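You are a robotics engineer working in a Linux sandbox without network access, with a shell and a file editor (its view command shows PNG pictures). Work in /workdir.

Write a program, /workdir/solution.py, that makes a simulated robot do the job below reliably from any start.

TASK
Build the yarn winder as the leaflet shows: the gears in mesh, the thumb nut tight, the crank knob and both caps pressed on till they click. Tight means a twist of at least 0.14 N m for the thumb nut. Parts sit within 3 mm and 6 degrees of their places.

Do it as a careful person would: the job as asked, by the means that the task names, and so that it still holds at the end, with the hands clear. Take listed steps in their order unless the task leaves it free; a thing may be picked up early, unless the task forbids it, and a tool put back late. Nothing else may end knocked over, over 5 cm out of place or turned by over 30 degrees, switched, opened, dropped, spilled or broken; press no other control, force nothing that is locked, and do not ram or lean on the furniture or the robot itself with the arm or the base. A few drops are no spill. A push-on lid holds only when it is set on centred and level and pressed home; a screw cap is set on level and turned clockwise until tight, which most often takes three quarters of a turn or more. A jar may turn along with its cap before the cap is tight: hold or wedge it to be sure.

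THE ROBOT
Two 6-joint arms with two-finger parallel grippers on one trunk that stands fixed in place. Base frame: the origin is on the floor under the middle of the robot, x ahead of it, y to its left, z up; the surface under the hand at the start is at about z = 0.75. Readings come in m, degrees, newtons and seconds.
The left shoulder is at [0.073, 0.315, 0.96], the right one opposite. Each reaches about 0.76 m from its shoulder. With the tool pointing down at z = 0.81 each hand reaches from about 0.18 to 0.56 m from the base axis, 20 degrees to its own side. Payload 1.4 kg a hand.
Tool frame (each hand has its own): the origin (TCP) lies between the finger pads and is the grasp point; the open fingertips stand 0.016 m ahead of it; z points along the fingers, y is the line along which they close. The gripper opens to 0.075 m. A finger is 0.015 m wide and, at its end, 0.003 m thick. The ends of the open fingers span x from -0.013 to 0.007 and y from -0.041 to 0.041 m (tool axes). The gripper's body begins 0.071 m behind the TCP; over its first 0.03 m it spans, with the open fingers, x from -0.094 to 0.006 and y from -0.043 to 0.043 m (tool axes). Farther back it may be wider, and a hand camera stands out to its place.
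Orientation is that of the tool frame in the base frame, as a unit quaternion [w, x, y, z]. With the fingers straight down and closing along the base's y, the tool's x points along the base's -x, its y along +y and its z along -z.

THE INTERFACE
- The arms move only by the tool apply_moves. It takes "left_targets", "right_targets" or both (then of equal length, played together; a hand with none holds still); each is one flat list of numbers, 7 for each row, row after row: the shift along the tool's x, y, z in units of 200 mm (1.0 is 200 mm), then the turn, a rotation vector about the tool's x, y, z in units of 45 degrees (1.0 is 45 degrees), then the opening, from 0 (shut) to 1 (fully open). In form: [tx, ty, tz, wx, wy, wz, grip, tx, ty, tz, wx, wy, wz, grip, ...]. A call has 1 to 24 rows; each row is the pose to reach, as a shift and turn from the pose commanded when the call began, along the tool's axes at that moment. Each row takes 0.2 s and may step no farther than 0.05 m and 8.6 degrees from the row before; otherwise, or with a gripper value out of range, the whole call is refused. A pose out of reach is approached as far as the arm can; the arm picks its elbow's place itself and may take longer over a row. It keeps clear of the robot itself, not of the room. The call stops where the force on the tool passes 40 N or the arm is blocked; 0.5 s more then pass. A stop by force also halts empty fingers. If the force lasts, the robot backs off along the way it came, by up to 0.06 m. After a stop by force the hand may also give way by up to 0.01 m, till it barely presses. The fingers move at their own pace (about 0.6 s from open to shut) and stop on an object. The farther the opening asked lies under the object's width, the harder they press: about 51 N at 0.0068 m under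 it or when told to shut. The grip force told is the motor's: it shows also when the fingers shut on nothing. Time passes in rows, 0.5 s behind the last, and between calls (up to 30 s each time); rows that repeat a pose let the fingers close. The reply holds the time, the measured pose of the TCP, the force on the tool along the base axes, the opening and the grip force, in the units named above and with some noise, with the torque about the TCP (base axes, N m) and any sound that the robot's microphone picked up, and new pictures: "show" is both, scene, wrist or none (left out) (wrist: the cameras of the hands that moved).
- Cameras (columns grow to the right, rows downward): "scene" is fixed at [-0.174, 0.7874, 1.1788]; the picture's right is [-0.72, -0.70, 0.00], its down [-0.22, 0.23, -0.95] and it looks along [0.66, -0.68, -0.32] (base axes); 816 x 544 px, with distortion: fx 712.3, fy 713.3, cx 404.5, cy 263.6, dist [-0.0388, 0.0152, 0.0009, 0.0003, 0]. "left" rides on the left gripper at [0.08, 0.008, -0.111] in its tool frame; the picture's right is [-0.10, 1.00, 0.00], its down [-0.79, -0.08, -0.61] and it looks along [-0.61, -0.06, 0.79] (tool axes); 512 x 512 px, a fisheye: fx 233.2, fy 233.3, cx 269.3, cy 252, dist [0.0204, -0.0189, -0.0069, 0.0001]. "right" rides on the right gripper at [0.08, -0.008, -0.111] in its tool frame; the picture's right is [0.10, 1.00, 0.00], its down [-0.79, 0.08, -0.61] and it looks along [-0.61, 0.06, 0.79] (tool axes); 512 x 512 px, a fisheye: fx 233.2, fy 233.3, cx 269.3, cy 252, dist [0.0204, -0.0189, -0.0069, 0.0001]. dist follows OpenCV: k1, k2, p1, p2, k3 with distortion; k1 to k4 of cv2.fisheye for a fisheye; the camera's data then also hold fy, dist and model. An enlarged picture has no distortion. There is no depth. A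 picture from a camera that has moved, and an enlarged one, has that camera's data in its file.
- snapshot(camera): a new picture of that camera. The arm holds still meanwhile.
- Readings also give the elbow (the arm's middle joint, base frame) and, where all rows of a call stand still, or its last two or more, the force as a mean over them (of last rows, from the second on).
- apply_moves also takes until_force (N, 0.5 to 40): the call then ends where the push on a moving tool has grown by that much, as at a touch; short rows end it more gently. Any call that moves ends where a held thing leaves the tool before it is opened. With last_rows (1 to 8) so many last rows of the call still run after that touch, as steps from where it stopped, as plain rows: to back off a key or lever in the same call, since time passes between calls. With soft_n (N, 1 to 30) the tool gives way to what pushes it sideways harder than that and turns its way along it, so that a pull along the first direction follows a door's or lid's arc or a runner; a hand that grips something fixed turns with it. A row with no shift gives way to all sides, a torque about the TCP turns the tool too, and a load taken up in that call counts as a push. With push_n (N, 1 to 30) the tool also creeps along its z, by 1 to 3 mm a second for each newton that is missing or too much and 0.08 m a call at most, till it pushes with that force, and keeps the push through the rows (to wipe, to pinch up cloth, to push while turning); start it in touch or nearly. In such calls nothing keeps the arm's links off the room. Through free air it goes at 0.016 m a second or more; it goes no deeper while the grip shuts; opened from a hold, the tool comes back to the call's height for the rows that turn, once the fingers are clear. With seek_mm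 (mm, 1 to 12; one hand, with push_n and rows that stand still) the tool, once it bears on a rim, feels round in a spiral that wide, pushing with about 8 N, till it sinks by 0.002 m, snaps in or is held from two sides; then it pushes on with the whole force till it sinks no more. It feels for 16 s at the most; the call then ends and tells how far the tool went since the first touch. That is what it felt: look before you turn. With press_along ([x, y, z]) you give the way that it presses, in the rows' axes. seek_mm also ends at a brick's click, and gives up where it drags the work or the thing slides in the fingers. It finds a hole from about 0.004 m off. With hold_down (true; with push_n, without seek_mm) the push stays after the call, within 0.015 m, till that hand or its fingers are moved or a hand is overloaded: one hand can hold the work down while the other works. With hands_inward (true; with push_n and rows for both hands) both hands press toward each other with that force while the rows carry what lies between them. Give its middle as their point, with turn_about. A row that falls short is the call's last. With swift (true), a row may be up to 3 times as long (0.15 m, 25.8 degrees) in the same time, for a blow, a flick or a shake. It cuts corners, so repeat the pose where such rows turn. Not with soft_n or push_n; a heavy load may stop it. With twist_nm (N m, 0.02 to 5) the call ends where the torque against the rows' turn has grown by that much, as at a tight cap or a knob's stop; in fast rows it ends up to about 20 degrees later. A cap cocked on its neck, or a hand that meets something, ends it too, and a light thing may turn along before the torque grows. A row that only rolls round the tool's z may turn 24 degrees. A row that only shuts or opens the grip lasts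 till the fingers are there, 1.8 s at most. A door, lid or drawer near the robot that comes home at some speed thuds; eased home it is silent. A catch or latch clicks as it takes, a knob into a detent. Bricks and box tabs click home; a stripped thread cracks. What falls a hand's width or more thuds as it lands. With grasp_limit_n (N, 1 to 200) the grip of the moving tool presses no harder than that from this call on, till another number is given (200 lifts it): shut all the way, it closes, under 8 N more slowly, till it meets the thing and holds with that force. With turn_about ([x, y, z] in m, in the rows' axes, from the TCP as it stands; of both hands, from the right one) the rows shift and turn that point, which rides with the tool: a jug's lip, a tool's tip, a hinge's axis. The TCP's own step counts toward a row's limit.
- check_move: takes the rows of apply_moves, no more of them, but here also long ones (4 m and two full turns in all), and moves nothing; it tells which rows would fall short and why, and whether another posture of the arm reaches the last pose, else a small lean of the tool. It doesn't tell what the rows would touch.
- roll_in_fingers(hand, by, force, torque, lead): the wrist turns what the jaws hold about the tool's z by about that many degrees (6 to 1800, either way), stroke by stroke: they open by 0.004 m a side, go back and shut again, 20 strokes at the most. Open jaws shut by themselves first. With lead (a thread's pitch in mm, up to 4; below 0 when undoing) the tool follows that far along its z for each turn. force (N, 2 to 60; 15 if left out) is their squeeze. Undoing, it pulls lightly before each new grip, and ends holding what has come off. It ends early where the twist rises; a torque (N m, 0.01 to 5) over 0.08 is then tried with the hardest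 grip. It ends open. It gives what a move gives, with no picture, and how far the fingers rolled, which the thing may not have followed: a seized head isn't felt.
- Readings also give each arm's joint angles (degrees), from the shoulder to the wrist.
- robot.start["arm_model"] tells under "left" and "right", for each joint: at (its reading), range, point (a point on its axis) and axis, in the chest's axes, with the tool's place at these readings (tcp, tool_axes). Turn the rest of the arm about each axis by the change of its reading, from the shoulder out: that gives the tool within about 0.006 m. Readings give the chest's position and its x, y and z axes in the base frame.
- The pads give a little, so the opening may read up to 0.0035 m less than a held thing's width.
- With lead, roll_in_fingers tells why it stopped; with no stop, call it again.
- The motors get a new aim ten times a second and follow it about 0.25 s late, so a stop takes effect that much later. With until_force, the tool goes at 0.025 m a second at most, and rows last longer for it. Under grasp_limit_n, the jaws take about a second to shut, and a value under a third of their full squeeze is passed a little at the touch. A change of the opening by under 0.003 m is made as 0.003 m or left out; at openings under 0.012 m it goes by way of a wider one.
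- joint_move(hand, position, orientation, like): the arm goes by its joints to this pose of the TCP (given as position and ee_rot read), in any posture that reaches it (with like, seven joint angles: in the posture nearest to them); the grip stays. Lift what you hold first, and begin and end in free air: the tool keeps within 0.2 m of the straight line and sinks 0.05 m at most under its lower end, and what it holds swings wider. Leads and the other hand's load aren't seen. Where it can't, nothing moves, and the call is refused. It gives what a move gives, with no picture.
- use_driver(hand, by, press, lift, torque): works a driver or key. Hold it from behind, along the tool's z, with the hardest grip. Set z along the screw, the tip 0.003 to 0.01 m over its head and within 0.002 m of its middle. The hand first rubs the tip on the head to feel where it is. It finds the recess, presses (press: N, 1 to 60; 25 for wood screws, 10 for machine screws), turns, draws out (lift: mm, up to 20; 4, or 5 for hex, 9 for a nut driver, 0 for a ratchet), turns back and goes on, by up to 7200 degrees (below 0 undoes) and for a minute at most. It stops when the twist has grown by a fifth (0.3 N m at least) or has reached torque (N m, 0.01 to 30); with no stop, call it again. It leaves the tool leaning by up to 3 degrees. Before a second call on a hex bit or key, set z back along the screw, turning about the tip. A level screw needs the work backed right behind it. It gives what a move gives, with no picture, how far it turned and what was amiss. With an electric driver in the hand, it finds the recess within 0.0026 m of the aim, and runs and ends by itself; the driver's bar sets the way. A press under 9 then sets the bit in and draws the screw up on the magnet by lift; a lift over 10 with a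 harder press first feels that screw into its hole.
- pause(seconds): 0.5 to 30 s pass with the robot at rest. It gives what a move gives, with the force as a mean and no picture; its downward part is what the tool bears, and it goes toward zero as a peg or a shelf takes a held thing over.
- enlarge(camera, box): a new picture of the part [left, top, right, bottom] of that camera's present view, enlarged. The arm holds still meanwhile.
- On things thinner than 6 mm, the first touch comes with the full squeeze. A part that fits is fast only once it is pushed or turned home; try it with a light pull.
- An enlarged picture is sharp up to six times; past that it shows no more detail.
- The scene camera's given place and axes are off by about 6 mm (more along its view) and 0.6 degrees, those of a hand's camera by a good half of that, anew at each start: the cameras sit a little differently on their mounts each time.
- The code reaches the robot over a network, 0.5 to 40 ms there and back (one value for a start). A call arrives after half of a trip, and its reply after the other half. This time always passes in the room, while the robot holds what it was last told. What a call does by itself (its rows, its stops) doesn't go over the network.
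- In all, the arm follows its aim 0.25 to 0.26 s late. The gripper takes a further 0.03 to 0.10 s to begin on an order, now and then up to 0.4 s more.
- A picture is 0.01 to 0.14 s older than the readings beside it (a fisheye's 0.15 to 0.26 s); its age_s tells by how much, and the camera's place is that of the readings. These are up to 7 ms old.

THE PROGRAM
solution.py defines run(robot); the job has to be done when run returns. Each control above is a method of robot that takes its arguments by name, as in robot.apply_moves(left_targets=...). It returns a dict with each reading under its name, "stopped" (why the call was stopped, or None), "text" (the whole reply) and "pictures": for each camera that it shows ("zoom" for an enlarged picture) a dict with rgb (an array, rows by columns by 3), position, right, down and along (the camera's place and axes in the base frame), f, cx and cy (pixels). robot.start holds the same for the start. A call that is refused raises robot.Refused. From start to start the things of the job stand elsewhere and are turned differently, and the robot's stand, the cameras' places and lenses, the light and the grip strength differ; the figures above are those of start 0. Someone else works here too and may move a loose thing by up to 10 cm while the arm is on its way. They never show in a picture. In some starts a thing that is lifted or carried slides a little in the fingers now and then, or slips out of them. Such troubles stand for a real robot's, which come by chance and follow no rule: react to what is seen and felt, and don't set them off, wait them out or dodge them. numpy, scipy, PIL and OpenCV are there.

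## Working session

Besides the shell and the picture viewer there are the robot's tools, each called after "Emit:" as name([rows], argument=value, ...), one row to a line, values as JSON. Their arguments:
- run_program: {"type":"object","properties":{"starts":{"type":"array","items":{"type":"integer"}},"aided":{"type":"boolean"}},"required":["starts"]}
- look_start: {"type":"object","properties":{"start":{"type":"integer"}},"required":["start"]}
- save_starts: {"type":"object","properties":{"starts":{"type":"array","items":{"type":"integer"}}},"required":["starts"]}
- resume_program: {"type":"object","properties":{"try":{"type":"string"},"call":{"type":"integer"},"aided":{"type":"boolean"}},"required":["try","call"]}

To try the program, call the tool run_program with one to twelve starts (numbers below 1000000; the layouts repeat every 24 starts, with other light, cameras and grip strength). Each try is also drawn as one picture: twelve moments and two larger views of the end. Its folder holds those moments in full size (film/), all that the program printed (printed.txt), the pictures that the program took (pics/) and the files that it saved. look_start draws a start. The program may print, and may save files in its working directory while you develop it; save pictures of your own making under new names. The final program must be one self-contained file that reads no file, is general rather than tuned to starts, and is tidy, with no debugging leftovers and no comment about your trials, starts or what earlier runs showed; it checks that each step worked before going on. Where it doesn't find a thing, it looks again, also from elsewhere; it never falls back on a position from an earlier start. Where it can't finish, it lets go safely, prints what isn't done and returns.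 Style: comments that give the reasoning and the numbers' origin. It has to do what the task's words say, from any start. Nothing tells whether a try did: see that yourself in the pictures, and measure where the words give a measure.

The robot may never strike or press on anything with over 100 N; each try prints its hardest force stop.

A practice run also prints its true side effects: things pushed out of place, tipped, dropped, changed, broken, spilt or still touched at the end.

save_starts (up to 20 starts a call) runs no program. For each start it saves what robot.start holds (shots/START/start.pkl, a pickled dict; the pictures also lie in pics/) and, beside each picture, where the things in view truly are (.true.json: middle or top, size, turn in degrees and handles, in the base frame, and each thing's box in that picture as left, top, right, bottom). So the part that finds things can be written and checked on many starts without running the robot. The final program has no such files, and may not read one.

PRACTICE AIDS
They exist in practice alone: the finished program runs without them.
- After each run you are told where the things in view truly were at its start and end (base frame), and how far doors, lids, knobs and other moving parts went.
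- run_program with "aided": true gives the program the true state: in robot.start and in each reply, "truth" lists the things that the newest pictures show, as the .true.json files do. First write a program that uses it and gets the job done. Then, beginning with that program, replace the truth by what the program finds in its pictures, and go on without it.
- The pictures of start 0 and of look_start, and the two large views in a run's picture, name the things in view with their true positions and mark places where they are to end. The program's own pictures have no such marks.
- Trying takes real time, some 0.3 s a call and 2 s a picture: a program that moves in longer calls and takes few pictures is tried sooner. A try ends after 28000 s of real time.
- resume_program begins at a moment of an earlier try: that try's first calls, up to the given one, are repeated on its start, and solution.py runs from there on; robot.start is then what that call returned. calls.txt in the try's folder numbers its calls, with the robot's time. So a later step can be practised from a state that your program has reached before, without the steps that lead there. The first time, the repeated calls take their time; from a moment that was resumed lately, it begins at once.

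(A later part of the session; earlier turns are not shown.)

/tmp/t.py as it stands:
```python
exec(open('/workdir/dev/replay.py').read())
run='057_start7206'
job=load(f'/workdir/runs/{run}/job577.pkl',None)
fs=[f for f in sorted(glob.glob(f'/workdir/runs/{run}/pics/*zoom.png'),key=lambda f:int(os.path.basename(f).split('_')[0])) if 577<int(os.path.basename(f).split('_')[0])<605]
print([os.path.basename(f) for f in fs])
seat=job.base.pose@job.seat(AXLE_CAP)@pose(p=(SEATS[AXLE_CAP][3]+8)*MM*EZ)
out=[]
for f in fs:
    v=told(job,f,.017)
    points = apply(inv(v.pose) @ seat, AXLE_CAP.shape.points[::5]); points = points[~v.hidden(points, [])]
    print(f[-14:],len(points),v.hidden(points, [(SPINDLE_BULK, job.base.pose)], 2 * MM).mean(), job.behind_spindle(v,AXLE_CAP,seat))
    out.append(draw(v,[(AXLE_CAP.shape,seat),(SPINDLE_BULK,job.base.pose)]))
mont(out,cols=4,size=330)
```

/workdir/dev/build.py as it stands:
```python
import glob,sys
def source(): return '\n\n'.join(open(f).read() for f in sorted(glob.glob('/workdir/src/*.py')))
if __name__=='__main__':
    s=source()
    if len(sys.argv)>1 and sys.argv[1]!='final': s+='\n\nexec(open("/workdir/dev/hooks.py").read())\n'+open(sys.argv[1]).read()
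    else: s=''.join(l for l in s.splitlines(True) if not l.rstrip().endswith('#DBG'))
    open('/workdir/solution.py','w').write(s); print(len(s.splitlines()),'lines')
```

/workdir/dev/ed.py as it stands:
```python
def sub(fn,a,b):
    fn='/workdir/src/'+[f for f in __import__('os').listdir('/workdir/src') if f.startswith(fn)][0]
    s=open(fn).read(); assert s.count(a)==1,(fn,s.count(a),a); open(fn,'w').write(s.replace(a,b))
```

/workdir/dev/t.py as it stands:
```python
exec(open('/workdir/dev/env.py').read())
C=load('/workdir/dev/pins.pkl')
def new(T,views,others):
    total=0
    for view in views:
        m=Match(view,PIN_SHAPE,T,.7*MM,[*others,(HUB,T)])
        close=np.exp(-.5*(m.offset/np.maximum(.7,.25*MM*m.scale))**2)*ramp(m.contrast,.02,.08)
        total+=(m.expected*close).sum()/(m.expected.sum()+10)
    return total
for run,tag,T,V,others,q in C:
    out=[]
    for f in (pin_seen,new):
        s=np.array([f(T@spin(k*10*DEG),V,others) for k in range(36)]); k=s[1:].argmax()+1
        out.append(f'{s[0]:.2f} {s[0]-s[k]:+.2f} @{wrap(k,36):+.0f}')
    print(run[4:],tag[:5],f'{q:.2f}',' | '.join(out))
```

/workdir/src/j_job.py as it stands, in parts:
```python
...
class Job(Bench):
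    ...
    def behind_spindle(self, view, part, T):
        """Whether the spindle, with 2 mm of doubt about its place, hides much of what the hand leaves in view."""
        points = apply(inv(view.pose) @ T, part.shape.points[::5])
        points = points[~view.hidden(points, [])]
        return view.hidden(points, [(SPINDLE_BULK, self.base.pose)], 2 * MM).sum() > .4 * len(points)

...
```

View /workdir/m0.png

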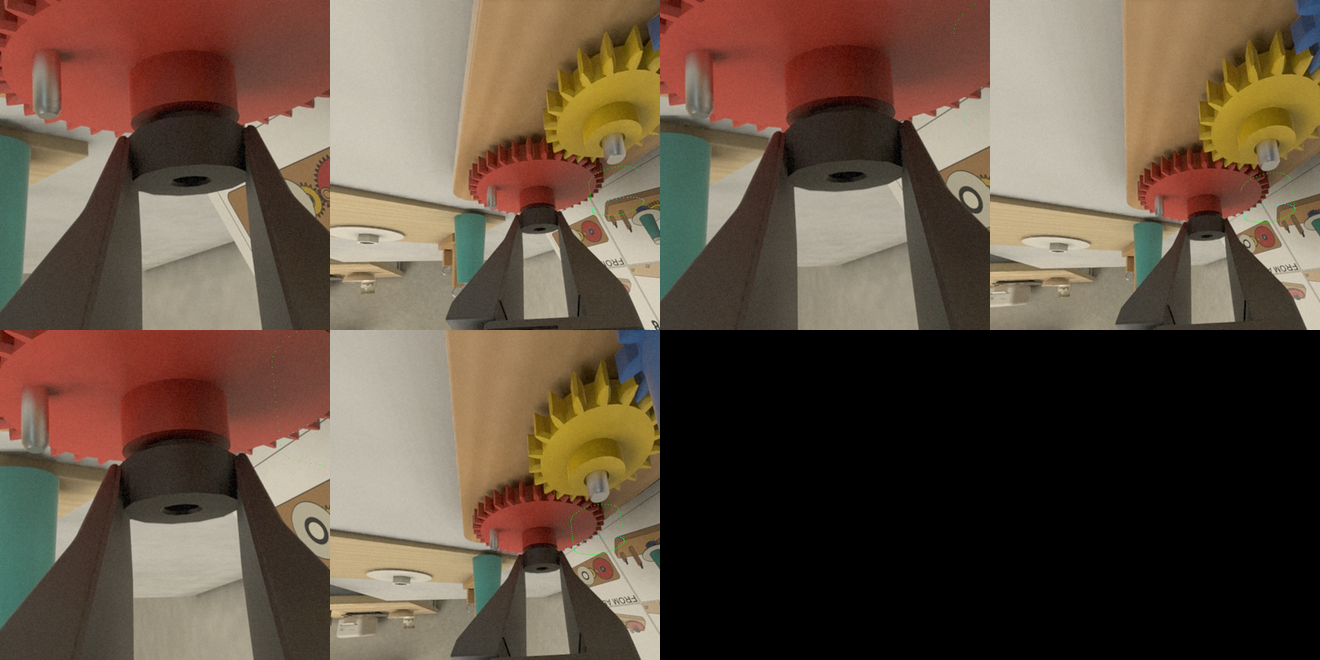

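```bash
cd /workdir && export OMP_NUM_THREADS=1 && sed -i 's/if 577<int(os.path.basename(f).split(._.)\[0\])<605\]/if 604<int(os.path.basename(f).split("_")[0])<720][:12]/' /tmp/t.py && sed -i 's/cols=4,size=330/cols=6,size=220/' /tmp/t.py && python3 /tmp/t.py
```

```text
['606_zoom.png', '607_zoom.png', '611_zoom.png', '612_zoom.png', '615_zoom.png', '616_zoom.png', '619_zoom.png', '620_zoom.png', '628_zoom.png', '629_zoom.png', '632_zoom.png', '633_zoom.png']
s/606_zoom.png 188 0.0 False
s/607_zoom.png 188 0.0 False
s/611_zoom.png 188 0.0 False
s/612_zoom.png 188 0.0 False
s/615_zoom.png 188 0.0 False
s/616_zoom.png 188 0.0 False
s/619_zoom.png 188 0.0 False
s/620_zoom.png 188 0.0 False
s/628_zoom.png 188 0.0 False
s/629_zoom.png 188 0.0 False
s/632_zoom.png 188 0.0 False
s/633_zoom.png 188 0.0 False
```

View /workdir/m0.png

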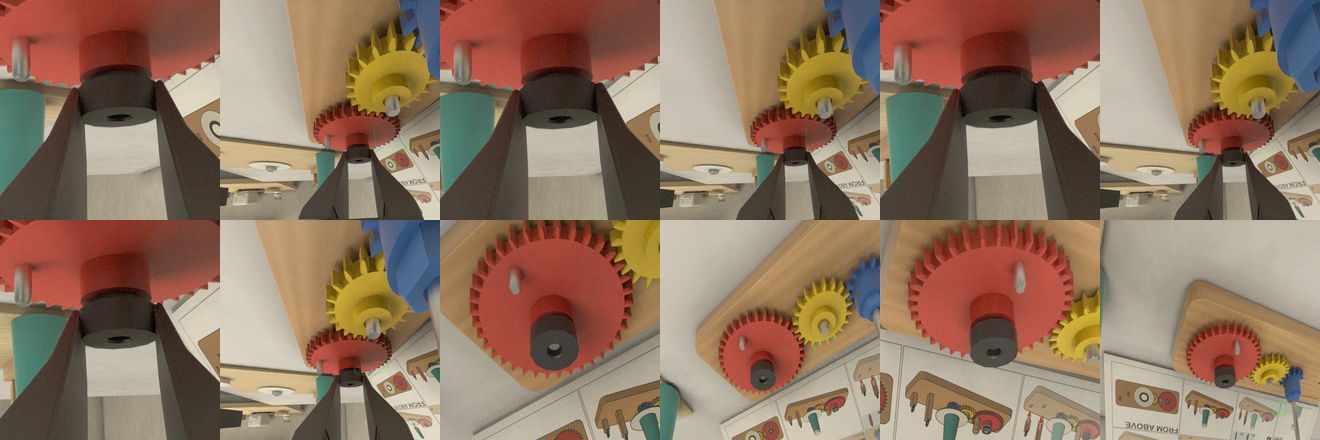

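```bash
cd /workdir && export OMP_NUM_THREADS=1 && sed -i 's/if 604</if 633</; s/<720\]\[:12\]/<720][:4]/; s/cols=6,size=220/cols=4,size=300/' /tmp/t.py && python3 /tmp/t.py
```

```text
['636_zoom.png', '642_zoom.png', '646_zoom.png', '696_zoom.png']
s/636_zoom.png 188 0.0 False
s/642_zoom.png 188 0.0 False
s/646_zoom.png 136 0.4338235294117647 True
s/696_zoom.png 188 0.0 False
```

View /workdir/m0.png

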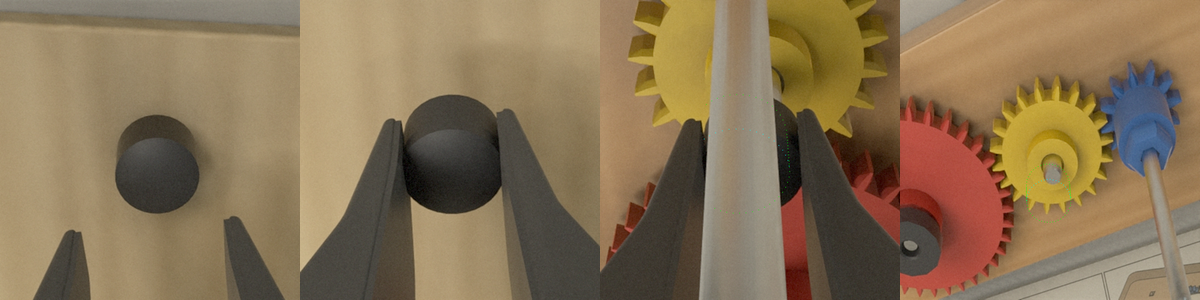

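```bash
cd /workdir && export OMP_NUM_THREADS=1 && python3 - <<'EOF'
exec(open('/workdir/dev/ed.py').read())
sub('j', ".sum() > .4 * len(points)", ".sum() > len(points) / 4")
sub('j', "hides much of what the hand leaves in view", "hides a quarter of what the hand leaves free")
EOF
python3 dev/build.py final && python3 -c "
import ast,re
s=open('solution.py').read(); ast.parse(s); g={}; exec(s,g); print('run' in g, max(map(len,s.splitlines())))
print(re.findall(r'.*(?:\bsay\(|\bshot\(|\bsave\(|\bjudge\(|TRIES|DBG|truth|open\(|pickle|\bsaid\(|\bmm\().*',s))
" && (python3 -m pyflakes solution.py 2>&1 | head); cp solution.py bak/final_c.py; cp -r src bak/src_c13; diff bak/final_b.py solution.py
```

```text
2339 lines
True 120
[]
python3.13: No module named pyflakes
695a696
> SPINDLE_BULK = Shape().lathe([(3, DECK), (3, DECK + 133.4)], 8, SPINDLE).done()
877a879
>     'any': lambda r, b, g: np.ones_like(g),
1197a1200,1232
> def fallen(part, spot, views, others):
>     """Search round a spot for a long part that has fallen on the base and may lean on what is mounted there.
>     It is tried at every place, standing and lying at every heading, with the slope that brings its middle lowest.
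>     Colour does not tell wood from wood, so only contrast counts. Returns the best pose and its agreement."""
>     step, reach = 3 * MM, 36  # cells to each side: 54 mm for its middle, and as much again for its ends
>     cells = spot * FLAT + grid(*[(-reach * step, (reach + .5) * step)] * 2, step, 0)
>     tops = np.full(cells.shape[:2], FLOOR)
>     for z in FLOOR + np.arange(1, 70, 2) * MM:  # it would not stay on anything higher than the plate
>         solid = [shape.distance(apply(inv(T), cells.reshape(-1, 3) + z * EZ)) < 0 for shape, T in others]
>         tops[np.any(solid, 0).reshape(tops.shape)] = z + 1 * MM
>     middles = cells[reach // 2:-reach // 2, reach // 2:-reach // 2].reshape(-1, 3)
>     marks, sloping = np.linspace(-.48, .48, 13) * part.height, about(EY, np.arange(45, 136, 3) * DEG)
>     model, tries = Model(part.shape, 'any'), []
>     standing = about(EZ, np.arange(0, 90, 15)[:, None] * DEG)
>     for turns in [*standing, *about(EZ, np.arange(0, 360, 6)[:, None] * DEG) @ sloping]:
>         axis = middles[:, None, None] + marks[:, None] * turns[:, None, :, 2]  # by place, slope and mark
>         i, j = np.moveaxis(np.round((axis - cells[0, 0])[..., :2] / step).astype(int), -1, 0)
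>         heights = (tops[i, j] - axis[..., 2]).max(2) + part.shape.high[0] * norm(turns[:, :2, 2])
>         places = pose(turns[heights.argmin(1)], middles + np.outer(heights.min(1), EZ))
>         for roll in (0, 90) if part.period == np.pi else (0,):
>             centred = spin(roll * DEG) @ pose(p=-part.shape.middle)
>             edges = [Edges(view, part.shape, pose(turns[len(turns) // 2], spot) @ centred) for view in views]
>             rated = [found.rate(places @ centred, 'any', 2 * MM, 60) for found in edges if len(found.u) > 8]
>             rating = sum(total / tried for total, tried in rated) + np.zeros(len(places))
>             tries += [(places[k] @ centred, rating[k]) for k in rating.argsort()[-2:]]
> 
>     def best(count):
>         return [T for T, _ in sorted(tries, key=lambda found: -found[1])[:count]]
> 
>     tries = [model.narrow_down(T, views, within(2.5, 4), others) for T in best(40)]
>     return best_of(model.fit(T, views, within(1.5, 3), others) for T in best(8))
> 
> 
1729a1765,1776
>         if current not in self.places and current.height > 40 * MM:
>             self.search_base(current)
> 
>     def search_base(self, part):
>         """Look closely along the base, from the part's seat on. The plan is blind to wood that lies on wood."""
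>         for x in sorted((-.09, 0, .09), key=lambda x: abs(x - self.seat(part)[0, 3])):
>             spot = np.array([x, 0, DECK * MM])
>             views = [wide for _, wide in self.views_on_base(spot, 3)]
>             T, share = fallen(part, apply(self.base.pose, spot), views, self.blinds(part))
>             if share > .5:
>                 self.places[part] = T
>                 return
1790a1838,1848
>     def views_on_base(self, spot, count):
>         """A near and a wide picture of a spot in the base's frame from that many sides, set in line by the base."""
>         pairs, frames = [], []
>         for arm in self.visit(apply(self.base.pose, spot), count):
>             pairs.append(self.sight_base(arm, spot))
>             frames.append(self.base.pose)
>         for pair, frame in zip(pairs, frames):
>             for view in pair:
>                 view.pose = self.base.pose @ inv(frame) @ view.pose
>         return pairs
> 
1793,1799c1851,1852
<         views, frames = [], []
<         for arm in self.visit(apply(self.base.pose @ T, part.shape.middle), 2):
<             near, wide = self.sight_base(arm, apply(T, part.shape.middle))
<             views.append(wide if part is KNOB or part.shape.radius > .035 else near)  # the knob may have swung away
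<             frames.append(self.base.pose)
<         for view, frame in zip(views, frames):
<             view.pose = self.base.pose @ inv(frame) @ view.pose
---
>         views = [wide if part is KNOB or part.shape.radius > .035 else near  # the knob may have swung away
>                  for near, wide in self.views_on_base(apply(T, part.shape.middle), 2)]
1867a1921,1922
>         if share < .55 and self.behind_spindle(view, part, tool @ arm.hold):  # the last measure is the better one
>             return
1882a1938,1943
>     def behind_spindle(self, view, part, T):
>         """Whether the spindle, with 2 mm of doubt about its place, hides a quarter of what the hand leaves free."""
>         points = apply(inv(view.pose) @ T, part.shape.points[::5])
>         points = points[~view.hidden(points, [])]
>         return view.hidden(points, [(SPINDLE_BULK, self.base.pose)], 2 * MM).sum() > len(points) / 4
> 
2004c2065,2068
<                     return shifted(self.base.pose @ seat, off * FLAT)
---
>                     felt = shifted(self.base.pose @ seat, off * FLAT)
>                     if self.beside_peg(arm, seat):
>                         break
>                     return felt
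2015a2080,2088
> 
>     def beside_peg(self, arm, seat):
>         """Whether a part has sunk because its foot slid off the peg's side. That feels like a catch, and a narrow
>         foot can get so far when the dabs drag the base away. It is then 11 mm or more from the peg's middle,
>         which a new look at the base tells from a catch even with the camera's 3 mm of error."""
>         if arm.part not in (NUT, AXLE_CAP, KNOB):
>             return False
>         self.sight_base(arm, seat[:3, 3])
>         return norm((arm.held - self.base.pose @ seat)[:2, 3]) > 7 * MM
```

Emit:
run_program(starts=[9601,9606,9608,9612,9622,12002,12003,12005,12009,12015])

```text
start 9601: the program ran to its end; ended at 1584 s after 808 calls; force stops 0; side effects: none; picture: runs/058_start9601/film.png
truly, at the start (base frame, m): yarn winder base middle [0.471, 0.003, 0.827], turned -98.0 degrees; large gear middle [0.548, 0.327, 0.77], turned -38.0 degrees; medium gear middle [0.347, 0.173, 0.763], turned -112.0 degrees; small gear middle [0.522, 0.209, 0.779], turned -90.0 degrees; yarn plate middle [0.473, -0.356, 0.766], turned -20.0 degrees; winding cone middle [0.565, -0.236, 0.8], turned -58.0 degrees; tall yarn guide middle [0.567, -0.323, 0.814], turned -98.0 degrees; short yarn guide middle [0.559, -0.382, 0.794], turned -98.0 degrees; thumb nut middle [0.442, 0.256, 0.765], turned 14.0 degrees; axle cap middle [0.357, 0.335, 0.764], turned 44.0 degrees; crank knob middle [0.356, 0.242, 0.768], turned 8.0 degrees; cone cap middle [0.385, -0.237, 0.764], turned -103.0 degrees; gear board middle [0.455, 0.295, 0.754], turned -90.0 degrees; cone board middle [0.475, -0.3, 0.762], turned -98.0 degrees; yarn winder leaflet middle [0.735, -0.005, 0.883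], turned -90.0 degrees
truly, at the end (base frame, m): yarn winder base middle [0.471, 0.004, 0.827], turned -98.0 degrees; large gear middle [0.483, 0.091, 0.787], turned 60.0 degrees; medium gear middle [0.474, 0.021, 0.784], turned 28.0 degrees; small gear middle [0.468, -0.019, 0.796], turned 32.0 degrees; yarn plate middle [0.468, -0.019, 0.815], turned 32.0 degrees; winding cone middle [0.468, -0.02, 0.853], turned -26.0 degrees; tall yarn guide middle [0.459, -0.088, 0.81], turned -98.0 degrees; short yarn guide middle [0.479, -0.126, 0.79], turned -98.0 degrees; thumb nut middle [0.483, 0.091, 0.805], turned 22.0 degrees; axle cap middle [0.473, 0.021, 0.8], turned 79.0 degrees; crank knob middle [0.499, 0.119, 0.807], turned 61.0 degrees; cone cap middle [0.468, -0.019, 0.903], turned -83.0 degrees; gear board middle [0.455, 0.295, 0.754], turned -90.0 degrees; cone board middle [0.473, -0.299, 0.762], turned -98.0 degrees
The yarn winder is built.

start 9606: the program ran to its end; ended at 1860 s after 887 calls; force stops 0; side effects: none; picture: runs/058_start9606/film.png
truly, at the start (base frame, m): yarn winder base middle [0.516, 0.136, 0.827], turned 91.0 degrees; large gear middle [0.426, 0.453, 0.77], turned 169.0 degrees; medium gear middle [0.374, 0.307, 0.767], turned 136.0 degrees; small gear middle [0.49, 0.33, 0.779], turned -90.0 degrees; yarn plate middle [0.36, -0.208, 0.766], turned 158.0 degrees; winding cone middle [0.493, -0.103, 0.8], turned 90.0 degrees; tall yarn guide middle [0.488, -0.201, 0.814], turned -104.0 degrees; short yarn guide middle [0.473, -0.26, 0.794], turned -104.0 degrees; thumb nut middle [0.325, 0.46, 0.765], turned 90.0 degrees; axle cap middle [0.307, 0.409, 0.764], turned 154.0 degrees;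 crank knob middle [0.327, 0.239, 0.76], turned 12.0 degrees; cone cap middle [0.293, -0.104, 0.764], turned 103.0 degrees; cone board middle [0.398, -0.169, 0.762], turned -104.0 degrees; gear board middle [0.405, 0.395, 0.754], turned -90.0 degrees
truly, at the end (base frame, m): yarn winder base middle [0.513, 0.137, 0.827], turned 90.0 degrees; large gear middle [0.512, 0.049, 0.787], turned 179.0 degrees; medium gear middle [0.512, 0.119, 0.784], turned 9.0 degrees; small gear middle [0.513, 0.16, 0.796], turned 61.0 degrees; yarn plate middle [0.513, 0.16, 0.815], turned -119.0 degrees; winding cone middle [0.513, 0.159, 0.853], turned 121.0 degrees; tall yarn guide middle [0.513, 0.229, 0.81], turned -90.0 degrees; short yarn guide middle [0.488, 0.264, 0.79], turned -90.0 degrees; thumb nut middle [0.513, 0.049, 0.805], turned -105.0 degrees; axle cap middle [0.513, 0.119, 0.8], turned 35.0 degrees; crank knob middle [0.479, 0.049, 0.807], turned -147.0 degrees; cone cap middle [0.513, 0.16, 0.903], turned 138.0 degrees; gear board middle [0.405, 0.395, 0.754], turned -90.0 degrees; cone board middle [0.395, -0.167, 0.762], turned -103.0 degrees
The yarn winder is built.

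start 9608: the program ran to its end; ended at 1851 s after 933 calls; force stops 0; side effects: none; picture: runs/058_start9608/film.png
truly, at the start (base frame, m): yarn winder base middle [0.452, 0.113, 0.827], turned 174.0 degrees; large gear middle [0.511, 0.45, 0.77], turned -90.0 degrees; medium gear middle [0.444, 0.35, 0.767], turned -90.0 degrees; small gear middle [0.358, 0.258, 0.771], turned 156.0 degrees; yarn plate middle [0.351, -0.212, 0.766], turned -31.0 degrees; winding cone middle [0.511, -0.12, 0.8], turned 45.0 degrees; tall yarn guide middle [0.558, -0.207, 0.814], turned -84.0 degrees; short yarn guide middle [0.564, -0.266, 0.794], turned -84.0 degrees; thumb nut middle [0.433, 0.463, 0.765], turned -118.0 degrees; axle cap middle [0.357, 0.462, 0.764], turned 132.0 degrees; crank knob middle [0.368, 0.331, 0.768], turned 158.0 degrees; cone cap middle [0.503, -0.227, 0.764], turned -47.0 degrees; gear board middle [0.449, 0.41, 0.754], turned -90.0 degrees; cone board middle [0.462, -0.206, 0.762], turned -84.0 degrees; yarn winder leaflet middle [0.735, 0.106, 0.883], turned -86.0 degrees
truly, at the end (base frame, m): yarn winder base middle [0.452, 0.114, 0.827], turned 175.0 degrees; large gear middle [0.54, 0.105, 0.787], turned 155.0 degrees; medium gear middle [0.469, 0.112, 0.784], turned -55.0 degrees; small gear middle [0.429, 0.116, 0.796], turned -112.0 degrees; yarn plate middle [0.429, 0.116, 0.815], turned 8.0 degrees; winding cone middle [0.429, 0.116, 0.853], turned 70.0 degrees; tall yarn guide middle [0.36, 0.122, 0.81], turned -5.0 degrees; short yarn guide middle [0.323, 0.1, 0.79], turned -5.0 degrees; thumb nut middle [0.54, 0.105, 0.805], turned 174.0 degrees; axle cap middle [0.469, 0.112, 0.8], turned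 36.0 degrees; crank knob middle [0.51, 0.119, 0.807], turned 124.0 degrees; cone cap middle [0.429, 0.116, 0.903], turned -14.0 degrees; gear board middle [0.449, 0.41, 0.754], turned -90.0 degrees; cone board middle [0.461, -0.206, 0.762], turned -84.0 degrees
The yarn winder is built.

start 9612: the program ran to its end; ended at 3402 s after 1496 calls; force stops 0; side effects: none; picture: runs/058_start9612/film.png
truly, at the start (base frame, m): yarn winder base middle [0.453, 0.115, 0.827], turned -89.0 degrees; large gear middle [0.464, 0.491, 0.77], turned 1.0 degrees; medium gear middle [0.3, 0.274, 0.763], turned -178.0 degrees; small gear middle [0.467, 0.302, 0.779], turned -145.0 degrees; yarn plate middle [0.401, -0.211, 0.766], turned -6.0 degrees; winding cone middle [0.504, -0.096, 0.8], turned 118.0 degrees; tall yarn guide middle [0.518, -0.205, 0.814], turned -104.0 degrees; short yarn guide middle [0.504, -0.264, 0.794], turned -104.0 degrees; thumb nut middle [0.453, 0.382, 0.765], turned 102.0 degrees; axle cap middle [0.392, 0.448, 0.764], turned 6.0 degrees; crank knob middle [0.405, 0.342, 0.768], turned -177.0 degrees; cone cap middle [0.268, -0.197, 0.756], turned 89.0 degrees; gear board middle [0.405, 0.395, 0.754], turned -90.0 degrees; cone board middle [0.429, -0.173, 0.762], turned -104.0 degrees; yarn winder leaflet middle [0.66, 0.209, 0.883], turned -90.0 degrees
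truly, at the end (base frame, m): yarn winder base middle [0.425, 0.129, 0.827], turned -88.0 degrees; large gear middle [0.421, 0.216, 0.787], turned 72.0 degrees; medium gear middle [0.424, 0.146, 0.784], turned -39.0 degrees; small gear middle [0.425, 0.105, 0.796], turned 20.0 degrees; yarn plate middle [0.401, -0.211, 0.766], turned -6.0 degrees; winding cone middle [0.504, -0.096, 0.8], turned 118.0 degrees; tall yarn guide middle [0.518, -0.205, 0.814], turned -104.0 degrees; short yarn guide middle [0.504, -0.264, 0.794], turned -104.0 degrees; thumb nut middle [0.421, 0.217, 0.805], turned 62.0 degrees; axle cap middle [0.424, 0.146, 0.8], turned 17.0 degrees; crank knob middle [0.433, 0.237, 0.807], turned 41.0 degrees; cone cap middle [0.268, -0.197, 0.756], turned 89.0 degrees; gear board middle [0.405, 0.395, 0.754], turned -90.0 degrees; cone board middle [0.429, -0.173, 0.762], turned -104.0 degrees
While fitting the large gear: the pictures of the table do not agree.
While fitting the crank knob: the crank knob has shifted in the fingers.
While fitting the crank knob: the crank knob is not on its peg the right way.
While fitting the crank knob: neither arm can handle the crank knob as it lies.
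While fitting the crank knob: neither arm can handle the crank knob as it lies.
While fitting the crank knob: neither arm can handle the crank knob as it lies.
While fitting the crank knob: neither arm can handle the crank knob as it lies.
Not fitted: crank knob, yarn plate, winding cone, cone cap, short yarn guide, tall yarn guide.

start 9622: the program ran to its end; ended at 2565 s after 1164 calls; force stops 0; side effects: none; picture: runs/058_start9622/film.png
truly, at the start (base frame, m): yarn winder base middle [0.554, -0.005, 0.827], turned -93.0 degrees; large gear middle [0.528, 0.329, 0.77], turned -168.0 degrees; medium gear middle [0.39, 0.243, 0.767], turned -82.0 degrees; small gear middle [0.503, 0.212, 0.779], turned 33.0 degrees; yarn plate middle [0.541, -0.248, 0.766], turned 165.0 degrees; winding cone middle [0.677, -0.259, 0.768], turned 79.0 degrees; tall yarn guide middle [0.579, -0.324, 0.814], turned -100.0 degrees; short yarn guide middle [0.568, -0.383, 0.794], turned -100.0 degrees; thumb nut middle [0.58, 0.422, 0.757], turned 161.0 degrees; axle cap middle [0.409, 0.403, 0.76], turned 58.0 degrees; crank knob middle [0.555, 0.161, 0.76], turned 35.0 degrees; cone cap middle [0.388, -0.181, 0.764], turned -126.0 degrees; gear board middle [0.505, 0.295, 0.754], turned -90.0 degrees; cone board middle [0.487, -0.297, 0.762], turned -100.0 degrees
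truly, at the end (base frame, m): yarn winder base middle [0.551, -0.004, 0.827], turned -95.0 degrees; large gear middle [0.56, 0.084, 0.787], turned 125.0 degrees; medium gear middle [0.553, 0.013, 0.784], turned -142.0 degrees; small gear middle [0.549, -0.027, 0.796], turned -4.0 degrees; yarn plate middle [0.549, -0.027, 0.815], turned 175.0 degrees; winding cone middle [0.549, -0.027, 0.853], turned 95.0 degrees; tall yarn guide middle [0.543, -0.096, 0.81], turned -95.0 degrees; short yarn guide middle [0.564, -0.133, 0.79], turned -95.0 degrees; thumb nut middle [0.56, 0.084, 0.805], turned 114.0 degrees; crank knob middle [0.541, 0.111, 0.807], turned -5.0 degrees; cone cap middle [0.549, -0.027, 0.903], turned 165.0 degrees; cone board middle [0.486, -0.297, 0.762], turned -100.0 degrees; gear board middle [0.505, 0.295, 0.754], turned -90.0 degrees
While fitting the thumb nut: the thumb nut is not where it was.
The yarn winder is built.

start 12002: the program ran to its end; ended at 3664 s after 1686 calls; force stops 0; side effects: none; picture: runs/058_start12002/film.png
truly, at the start (base frame, m): yarn winder base middle [0.363, 0.124, 0.827], turned -158.0 degrees; large gear middle [0.471, 0.421, 0.77], turned -150.0 degrees; medium gear middle [0.291, 0.382, 0.767], turned -88.0 degrees; small gear middle [0.49, 0.28, 0.779], turned -90.0 degrees; yarn plate middle [0.377, -0.259, 0.766], turned -49.0 degrees; winding cone middle [0.477, -0.167, 0.8], turned -168.0 degrees; tall yarn guide middle [0.477, -0.217, 0.814], turned -97.0 degrees; short yarn guide middle [0.47, -0.276, 0.794], turned -97.0 degrees; thumb nut middle [0.312, 0.46, 0.757], turned 104.0 degrees; axle cap middle [0.349, 0.389, 0.764], turned -80.0 degrees; crank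 knob middle [0.39, 0.281, 0.768], turned -152.0 degrees; cone cap middle [0.273, -0.145, 0.764], turned 84.0 degrees; gear board middle [0.405, 0.345, 0.754], turned -90.0 degrees; cone board middle [0.384, -0.195, 0.762], turned -97.0 degrees
truly, at the end (base frame, m): yarn winder base middle [0.362, 0.127, 0.827], turned -159.0 degrees; large gear middle [0.444, 0.159, 0.787], turned 78.0 degrees; medium gear middle [0.378, 0.133, 0.784], turned -159.0 degrees; small gear middle [0.341, 0.118, 0.796], turned -87.0 degrees; yarn plate middle [0.34, 0.118, 0.815], turned -27.0 degrees; winding cone middle [0.341, 0.118, 0.853], turned -111.0 degrees; tall yarn guide middle [0.276, 0.093, 0.81], turned -159.0 degrees; short yarn guide middle [0.253, 0.057, 0.79], turned 21.0 degrees; thumb nut middle [0.444, 0.159, 0.805], turned -8.0 degrees; axle cap middle [0.378, 0.133, 0.8], turned -121.0 degrees; crank knob middle [0.45, 0.191, 0.807], turned -43.0 degrees; cone cap middle [0.34, 0.118, 0.903], turned 21.0 degrees; gear board middle [0.405, 0.345, 0.754], turned -90.0 degrees; cone board middle [0.383, -0.195, 0.762], turned -97.0 degrees
While fitting the axle cap: the fingers have missed the axle cap.
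While fitting the crank knob: the fingers do not get round the crank knob.
While fitting the crank knob: the fingers do not get round the crank knob.
While fitting the crank knob: the fingers do not get round the crank knob.
While fitting the crank knob: the crank knob is not where it was.
While fitting the crank knob: the fingers have missed the crank knob.
The yarn winder is built.

start 12003: the program ran to its end; ended at 1737 s after 868 calls; force stops 0; side effects: none; picture: runs/058_start12003/film.png
truly, at the start (base frame, m): yarn winder base middle [0.506, -0.036, 0.827], turned -53.0 degrees; large gear middle [0.567, 0.285, 0.77], turned -90.0 degrees; medium gear middle [0.493, 0.164, 0.767], turned -87.0 degrees; small gear middle [0.427, 0.173, 0.779], turned 89.0 degrees; yarn plate middle [0.439, -0.412, 0.766], turned 43.0 degrees; winding cone middle [0.592, -0.26, 0.8], turned -36.0 degrees; tall yarn guide middle [0.602, -0.326, 0.814], turned -90.0 degrees; short yarn guide middle [0.602, -0.386, 0.794], turned -90.0 degrees; thumb nut middle [0.419, 0.336, 0.765], turned 3.0 degrees; axle cap middle [0.439, 0.284, 0.764], turned -9.0 degrees; crank knob middle [0.393, 0.286, 0.768], turned 40.0 degrees; cone cap middle [0.55, -0.323, 0.764], turned -158.0 degrees; gear board middle [0.505, 0.245, 0.754], turned -90.0 degrees; cone board middle [0.507, -0.316, 0.762], turned -90.0 degrees
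truly, at the end (base frame, m): yarn winder base middle [0.505, -0.037, 0.827], turned -53.0 degrees; large gear middle [0.452, 0.033, 0.787], turned 158.0 degrees; medium gear middle [0.494, -0.023, 0.784], turned 81.0 degrees; small gear middle [0.519, -0.055, 0.796], turned 68.0 degrees; yarn plate middle [0.519, -0.055, 0.815], turned 68.0 degrees; winding cone middle [0.519, -0.055, 0.853], turned -17.0 degrees; tall yarn guide middle [0.56, -0.11, 0.81], turned -53.0 degrees; short yarn guide middle [0.601, -0.123, 0.79], turned -53.0 degrees; thumb nut middle [0.452, 0.034, 0.805], turned -112.0 degrees; axle cap middle [0.495, -0.023, 0.8], turned 83.0 degrees; crank knob middle [0.422, 0.046, 0.807], turned -168.0 degrees; cone cap middle [0.519, -0.055, 0.903], turned -125.0 degrees; cone board middle [0.505, -0.316, 0.762], turned -90.0 degrees; gear board middle [0.505, 0.245, 0.754], turned -90.0 degrees
While fitting the winding cone: the winding cone does not go home.
The yarn winder is built.

start 12005: the program ran to its end; ended at 397 s after 230 calls; force stops 0; side effects: none; picture: runs/058_start12005/film.png
truly, at the start (base frame, m): yarn winder base middle [0.419, 0.144, 0.827], turned -1.0 degrees; large gear middle [0.543, 0.45, 0.77], turned 56.0 degrees; medium gear middle [0.342, 0.381, 0.767], turned 127.0 degrees; small gear middle [0.399, 0.242, 0.771], turned 45.0 degrees; yarn plate middle [0.349, -0.265, 0.766], turned -41.0 degrees; winding cone middle [0.548, -0.141, 0.8], turned 124.0 degrees; tall yarn guide middle [0.536, -0.221, 0.814], turned -95.0 degrees; short yarn guide middle [0.53, -0.281, 0.794], turned -95.0 degrees; thumb nut middle [0.37, 0.501, 0.762], turned 37.0 degrees; axle cap middle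 [0.416, 0.523, 0.756], turned 133.0 degrees; crank knob middle [0.351, 0.315, 0.768], turned 180.0 degrees; cone cap middle [0.342, -0.125, 0.764], turned 158.0 degrees; gear board middle [0.455, 0.395, 0.754], turned -90.0 degrees; cone board middle [0.442, -0.203, 0.762], turned -95.0 degrees
truly, at the end (base frame, m): yarn winder base middle [0.419, 0.144, 0.827], turned -1.0 degrees; large gear middle [0.543, 0.45, 0.77], turned 56.0 degrees; medium gear middle [0.342, 0.381, 0.767], turned 127.0 degrees; small gear middle [0.399, 0.242, 0.771], turned 45.0 degrees; yarn plate middle [0.349, -0.265, 0.766], turned -41.0 degrees; winding cone middle [0.548, -0.141, 0.8], turned 124.0 degrees; tall yarn guide middle [0.536, -0.221, 0.814], turned -95.0 degrees; short yarn guide middle [0.53, -0.281, 0.794], turned -95.0 degrees; thumb nut middle [0.37, 0.501, 0.762], turned 37.0 degrees; axle cap middle [0.416, 0.523, 0.756], turned 133.0 degrees; crank knob middle [0.351, 0.315, 0.768], turned 180.0 degrees; cone cap middle [0.342, -0.125, 0.764], turned 158.0 degrees; gear board middle [0.455, 0.395, 0.754], turned -90.0 degrees; cone board middle [0.442, -0.203, 0.762], turned -95.0 degrees
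  return _methods._mean(a, axis=axis, dtype=dtype,
  ret = um.true_divide(
While fitting the large gear: index -1 is out of bounds for axis 0 with size 0.
While fitting the large gear: index -1 is out of bounds for axis 0 with size 0.
While fitting the large gear: index -1 is out of bounds for axis 0 with size 0.
While fitting the large gear: index -1 is out of bounds for axis 0 with size 0.
While fitting the large gear: index -1 is out of bounds for axis 0 with size 0.
While fitting the large gear: index -1 is out of bounds for axis 0 with size 0.
Not fitted: large gear, medium gear, small gear, thumb nut, axle cap, crank knob, yarn plate, winding cone, cone cap, short yarn guide, tall yarn guide.

start 12009: the program ran to its end; ended at 1754 s after 870 calls; force stops 0; side effects: none; picture: runs/058_start12009/film.png
truly, at the start (base frame, m): yarn winder base middle [0.452, 0.089, 0.827], turned -22.0 degrees; large gear middle [0.535, 0.483, 0.77], turned 139.0 degrees; medium gear middle [0.379, 0.25, 0.759], turned 89.0 degrees; small gear middle [0.442, 0.328, 0.779], turned -180.0 degrees; yarn plate middle [0.342, -0.24, 0.766], turned -153.0 degrees; winding cone middle [0.511, -0.334, 0.768], turned 4.0 degrees; tall yarn guide middle [0.542, -0.186, 0.814], turned -91.0 degrees; short yarn guide middle [0.541, -0.246, 0.794], turned -91.0 degrees; thumb nut middle [0.387, 0.505, 0.76], turned 124.0 degrees; axle cap middle [0.435, 0.442, 0.764], turned -60.0 degrees; crank knob middle [0.515, 0.28, 0.76], turned -135.0 degrees; cone cap middle [0.335, -0.093, 0.764], turned -92.0 degrees; gear board middle [0.455, 0.395, 0.754], turned -90.0 degrees; cone board middle [0.447, -0.175, 0.762], turned -91.0 degrees
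truly, at the end (base frame, m): yarn winder base middle [0.451, 0.089, 0.827], turned -23.0 degrees; large gear middle [0.37, 0.122, 0.787], turned 138.0 degrees; medium gear middle [0.435, 0.095, 0.784], turned -15.0 degrees; small gear middle [0.472, 0.08, 0.796], turned -46.0 degrees; yarn plate middle [0.473, 0.08, 0.815], turned -165.0 degrees; winding cone middle [0.473, 0.08, 0.853], turned 51.0 degrees; tall yarn guide middle [0.536, 0.054, 0.81], turned -23.0 degrees; short yarn guide middle [0.578, 0.063, 0.79], turned -23.0 degrees; thumb nut middle [0.37, 0.123, 0.805], turned 37.0 degrees; axle cap middle [0.435, 0.096, 0.8], turned 131.0 degrees; crank knob middle [0.345, 0.145, 0.807], turned 140.0 degrees; cone cap middle [0.472, 0.08, 0.903], turned -67.0 degrees; gear board middle [0.455, 0.395, 0.754], turned -90.0 degrees; cone board middle [0.444, -0.175, 0.762], turned -91.0 degrees
The yarn winder is built.

start 12015: the program ran to its end; ended at 1874 s after 931 calls; force stops 0; side effects: none; picture: runs/058_start12015/film.png
truly, at the start (base frame, m): yarn winder base middle [0.488, 0.11, 0.827], turned -89.0 degrees; large gear middle [0.521, 0.524, 0.768], turned 100.0 degrees; medium gear middle [0.366, 0.248, 0.759], turned 54.0 degrees; small gear middle [0.437, 0.325, 0.779], turned 24.0 degrees; yarn plate middle [0.351, -0.253, 0.765], turned -164.0 degrees; winding cone middle [0.551, -0.12, 0.8], turned -96.0 degrees; tall yarn guide middle [0.579, -0.193, 0.814], turned -96.0 degrees; short yarn guide middle [0.573, -0.253, 0.794], turned -96.0 degrees; thumb nut middle [0.357, 0.513, 0.762], turned -128.0 degrees; axle cap middle [0.404, 0.372, 0.764], turned -15.0 degrees; crank knob middle [0.351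, 0.352, 0.779], turned 90.0 degrees; cone cap middle [0.348, -0.027, 0.756], turned -47.0 degrees; gear board middle [0.431, 0.407, 0.754], turned -90.0 degrees; cone board middle [0.485, -0.174, 0.762], turned -96.0 degrees; yarn winder leaflet middle [0.725, 0.195, 0.883], turned -89.0 degrees
truly, at the end (base frame, m): yarn winder base middle [0.485, 0.112, 0.827], turned -88.0 degrees; large gear middle [0.482, 0.199, 0.787], turned 83.0 degrees; medium gear middle [0.485, 0.129, 0.784], turned 121.0 degrees; small gear middle [0.486, 0.088, 0.796], turned 53.0 degrees; yarn plate middle [0.485, 0.088, 0.815], turned -127.0 degrees; winding cone middle [0.486, 0.088, 0.853], turned -75.0 degrees; tall yarn guide middle [0.488, 0.02, 0.81], turned -89.0 degrees; short yarn guide middle [0.514, -0.015, 0.79], turned -88.0 degrees; thumb nut middle [0.482, 0.2, 0.805], turned 153.0 degrees; axle cap middle [0.485, 0.129, 0.8], turned -17.0 degrees; crank knob middle [0.486, 0.232, 0.807], turned 133.0 degrees; cone cap middle [0.486, 0.088, 0.903], turned -16.0 degrees; gear board middle [0.431, 0.407, 0.754], turned -90.0 degrees; cone board middle [0.484, -0.173, 0.762], turned -96.0 degrees
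While fitting the winding cone: the winding cone sticks on its way down.
The yarn winder is built.
```

```bash
cd /workdir; ls runs/058_start12005 runs/058_start9612; cat src/f1_survey.py | sed -n 1,175p
```

```text
runs/058_start12005:
calls.txt
film
film.png
pics
printed.txt
solution.py

runs/058_start9612:
calls.txt
film
film.png
pics
printed.txt
solution.py
# ---------------------------------------------------------------- colours

def ramp(value, low, high):
    """0 at low, 1 at high, and straight in between."""
    return np.clip((value - low) / (high - low), 0, 1).astype(np.float32)


def table_colour(view):
    """Median red, green and blue of the bare table in a fisheye picture."""
    X = apply(inv(view.pose), grid((.25, .6), (-.6, .6), .01, TABLE).reshape(-1, 3))
    u = view.pixel(X)
    keep = view.inside(u, 30)
    keep[keep] = ~view.hidden(X[keep], ())
    rgb = view.sample(view.rgb, u[keep]).astype(float)
    pale = (rgb[:, 2] > .72 * rgb[:, 0]) & (rgb.mean(1) > .6 * np.percentile(rgb.mean(1), 90))
    return np.median(rgb[pale], 0)


def likeness(view, colour):
    """How well each pixel suits a material, from 0 to 1. Tints are taken against the table's
    grey, which removes the cast of the lamp and of the camera."""
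    if colour not in view.fields:
        rgb = cv2.GaussianBlur(view.rgb.astype(np.float32), (0, 0), .7) * np.float32(view.white.mean() / view.white)
        grey = rgb.mean(2)
        red, blue = (2 * (rgb[..., k] - rgb[..., 1]) / (grey + 4) for k in (0, 2))
        light = grey / np.percentile(grey[grey > 15], 75)  # the table fills most of a picture
        view.fields[colour] = np.ascontiguousarray(MATERIALS[colour](red, blue, light))
    return view.fields[colour]


# From the red tint r, the blue tint b and the brightness g. Each ramp spans the gap between a material's
# values, as read off the pictures, and those of the nearest other one. 'wood' takes in beech and board.
MATERIALS = {
    'any': lambda r, b, g: np.ones_like(g),
    'wood': lambda r, b, g: ramp(r - b, .15, .6),
    'beech': lambda r, b, g: ramp(r, .38, .55) * ramp(-b, .2, .4) * ramp(r, 1.3, 1.),
    'board': lambda r, b, g: ramp(r - b, .35, .6) * ramp(r, .56, .42),
    'red': lambda r, b, g: ramp(r, 1.1, 1.9),
    'yellow': lambda r, b, g: ramp(-b, .85, 1.35) * ramp(r, 1.4, .9),
    'blue': lambda r, b, g: ramp(b, .25, .9),
    'teal': lambda r, b, g: ramp(-r, .2, .8) * ramp(b, .7, .3),
    'black': lambda r, b, g: ramp(np.hypot(r, b), .5, .25) * ramp(g, .68, .42),
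    'white': lambda r, b, g: ramp(np.hypot(r, b), .42, .22) * ramp(g, .4, .6),
}


# ---------------------------------------------------------------- base, boards and calibration

def grid(xs, ys, step, z):
    x, y = np.meshgrid(np.arange(*xs, step), np.arange(*ys, step), indexing='ij')
    return np.dstack([x, y, np.full_like(x, z)])


def overlay(views, points, image_of, others=()):
    """What the views show at each point of a grid, and how much each view counts there."""
    values, weights = [], []
    for view in views:
        X = apply(inv(view.pose), points.reshape(-1, 3))
        u = view.pixel(X)
        clear = view.inside(u, 12)
        clear[clear] = ~view.hidden(X[clear], others, 3 * MM)
        values.append(view.sample(image_of(view), u.reshape(points.shape[:2] + (2,))))
        weights.append(np.float32(clear * (.25 / norm(X)) ** 2).reshape(points.shape[:2]))
    return np.array(values), np.array(weights)


def find_slab(views, colour, bulk, side=0):
    """The best place for a rectangle of that colour in a plan of the table made from the views.
    With side 1 it has to lie on the robot's left, with -1 on its right."""
    step, size, height = 4 * MM, 2 * bulk.high[:2], bulk.corners[0][:, 2].max()
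    points = grid((.14, .8), (-.66, .66), step, TABLE + height)
    like, weight = overlay(views, points, lambda view: likeness(view, colour))
    plan = (((like - .4) * weight).sum(0) / (weight.sum(0) + .2)).astype(np.float32)
    offsets = grid((-44 * step, 44.5 * step), (-44 * step, 44.5 * step), step, 0)
    best = (-np.inf, None)
    for yaw in np.arange(0, 180, 3) * DEG:
        beyond = (abs(offsets @ about(EZ, yaw))[..., :2] - size / 2).max(-1)
        score = cv2.filter2D(plan, -1, ramp(beyond, step, -step), borderType=cv2.BORDER_CONSTANT)
        score[side * points[..., 1] < 0] = -np.inf
        place = np.unravel_index(score.argmax(), score.shape)
        if score[place] > best[0]:
            best = score[place], spin(yaw, points[place] - height * EZ)
    return best[1]


class Fixture:
    """Something wooden that lies flat on the table."""

    def __init__(self, shape, bulk, T):
        self.shape, self.bulk, self.pose = shape, bulk, T


def adjust(shots, fixtures, reaches):
    """Fit the arms' calibrations and the fixtures' places together to the edges in the pictures.

    shots holds (calibration, views taken from one pose). What the arm model cannot explain, about
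    0.8 mm and 0.1 degrees, is left free for each pose. Each round searches one of the reaches (mm).
    Returns the share of the edges that fit in the last round."""
    arms = list({id(cal): cal for cal, _ in shots}.values())
    n = len(Calibration.SPREAD)
    first_fixture, first_shot = n * len(arms), n * len(arms) + 3 * len(fixtures)
    spread = np.r_[np.tile(Calibration.SPREAD, len(arms)), np.tile([.05, .05, .3], len(fixtures)),
                   np.tile([.8 * MM] * 3 + [.12 * DEG] * 3, len(shots))]
    rest = np.zeros((len(shots), 6))
    for reach in np.multiply(reaches, MM):
        H = np.diag(spread ** -2)
        b = -np.r_[np.ravel([cal.x for cal in arms]), np.zeros(3 * len(fixtures)), rest.ravel()] / spread ** 2
        found = expected = 0
        for k, (cal, views) in enumerate(shots):
            poses = cal.camera(views[0].angles, cal.x + np.r_[np.zeros((1, n)), np.eye(n) * 1e-5])
            by_arm = untwist(inv(poses[0]) @ poses[1:]).T / 1e-5
            for view, (f, fixture) in itertools.product(views, enumerate(fixtures)):
                view.pose = poses[0] @ twist(rest[k])
                others = [(other.shape, other.pose) for other in fixtures[:f]]
                match = Match(view, fixture.shape, fixture.pose, reach, others, likeness(view, 'wood'))
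                columns = np.r_[n * arms.index(cal) + np.arange(n), first_fixture + 3 * f + np.arange(3),
                                first_shot + 6 * k + np.arange(6)]
                dH, db = match.equations(np.c_[match.by_camera @ by_arm, match.by_thing[:, [0, 1, 5]], match.by_camera])
                H[np.ix_(columns, columns)] += dH
                b[columns] += db
                found += (match.expected * (abs(match.offset) < 1) * (match.contrast > .03)).sum()
                expected += match.expected.sum()
        step = np.linalg.solve(H, b)
        for cal, change in zip(arms, step[:first_fixture].reshape(-1, n)):
            cal.x = cal.x + change
        for fixture, (x, y, yaw) in zip(fixtures, step[first_fixture:first_shot].reshape(-1, 3)):
            fixture.pose = fixture.pose @ spin(yaw, (x, y, 0))
        rest += step[first_shot:].reshape(-1, 6)
    for (cal, views), left in zip(shots, rest):
        for view in views:
            view.pose = cal.camera(view.angles) @ twist(left)
    return found / max(expected, 1)


def calibrate_arm(arm, views):
    """Calibrate one arm on the base and the board at its side. Returns these, and how well they fit."""
    def fittings_seen(T):  # the outline fits either way round, the axles and slots do not
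        matches = [Match(view, BASE, T, 2 * MM) for view in views]
        return sum(m.contrast.clip(0, .15) @ ((BASE.tag[m.index] > 0) & (abs(m.offset) < 1.5)) for m in matches)

    base = Fixture(BASE, BASE_BULK, find_slab(views, 'beech', BASE_BULK))
    board = Fixture(BOARD, BOARD_BULK, find_slab(views, 'board', BOARD_BULK, arm.side))
    shots = [(arm.cal, [view]) for view in views]
    # At first the edges may be off by the 6 degrees of error over the 0.4 m that the camera looks.
    adjust(shots, [base, board], (40, 40, 30, 25, 25, 18, 18, 12, 12, 8, 8, 5))
    first, tries = (arm.cal.x, base.pose, board.pose), []
    for shift in (0, -9 * MM, 9 * MM):  # a wooden part at the base's end can pass for that end
        arm.cal.x, base.pose, board.pose = first
        base.pose = base.pose @ pose(p=shift * EX)
        adjust(shots, [base, board], (6, 4, 3))
        base.pose = max((base.pose, base.pose @ spin(np.pi)), key=fittings_seen)
        tries.append((adjust(shots, [base, board], (2.5, 2, 1.5, 1)), arm.cal.x, base.pose, board.pose))
    say(' calibration', [round(float(t[0]), 2) for t in tries])  #DBG
    share, arm.cal.x, base.pose, board.pose = max(tries, key=lambda entry: entry[0])
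    return base, board, share


def calibrate(arms, views):
    """Calibrate both arms. Returns the base and the boards, and the share of their edges that fit."""
    (base, left, first), (same, right, second) = map(calibrate_arm, arms, views)
    # So far each arm has a frame of its own: move the second one's onto the first one's.
    move, cal = base.pose @ inv(same.pose), arms[1].cal
    foot = pose(p=cal.chain.foot)
    cal.x[12:18] = untwist(inv(foot) @ move @ foot @ twist(cal.x[12:18]))
    right.pose = move @ right.pose
    shots = [(arm.cal, [view]) for arm, own in zip(arms, views) for view in own]
    return [base, left, right], min(first, second, adjust(shots, [base, left, right], (5, 3, 2, 2, 1.5, 1.5, 1, 1)))
```

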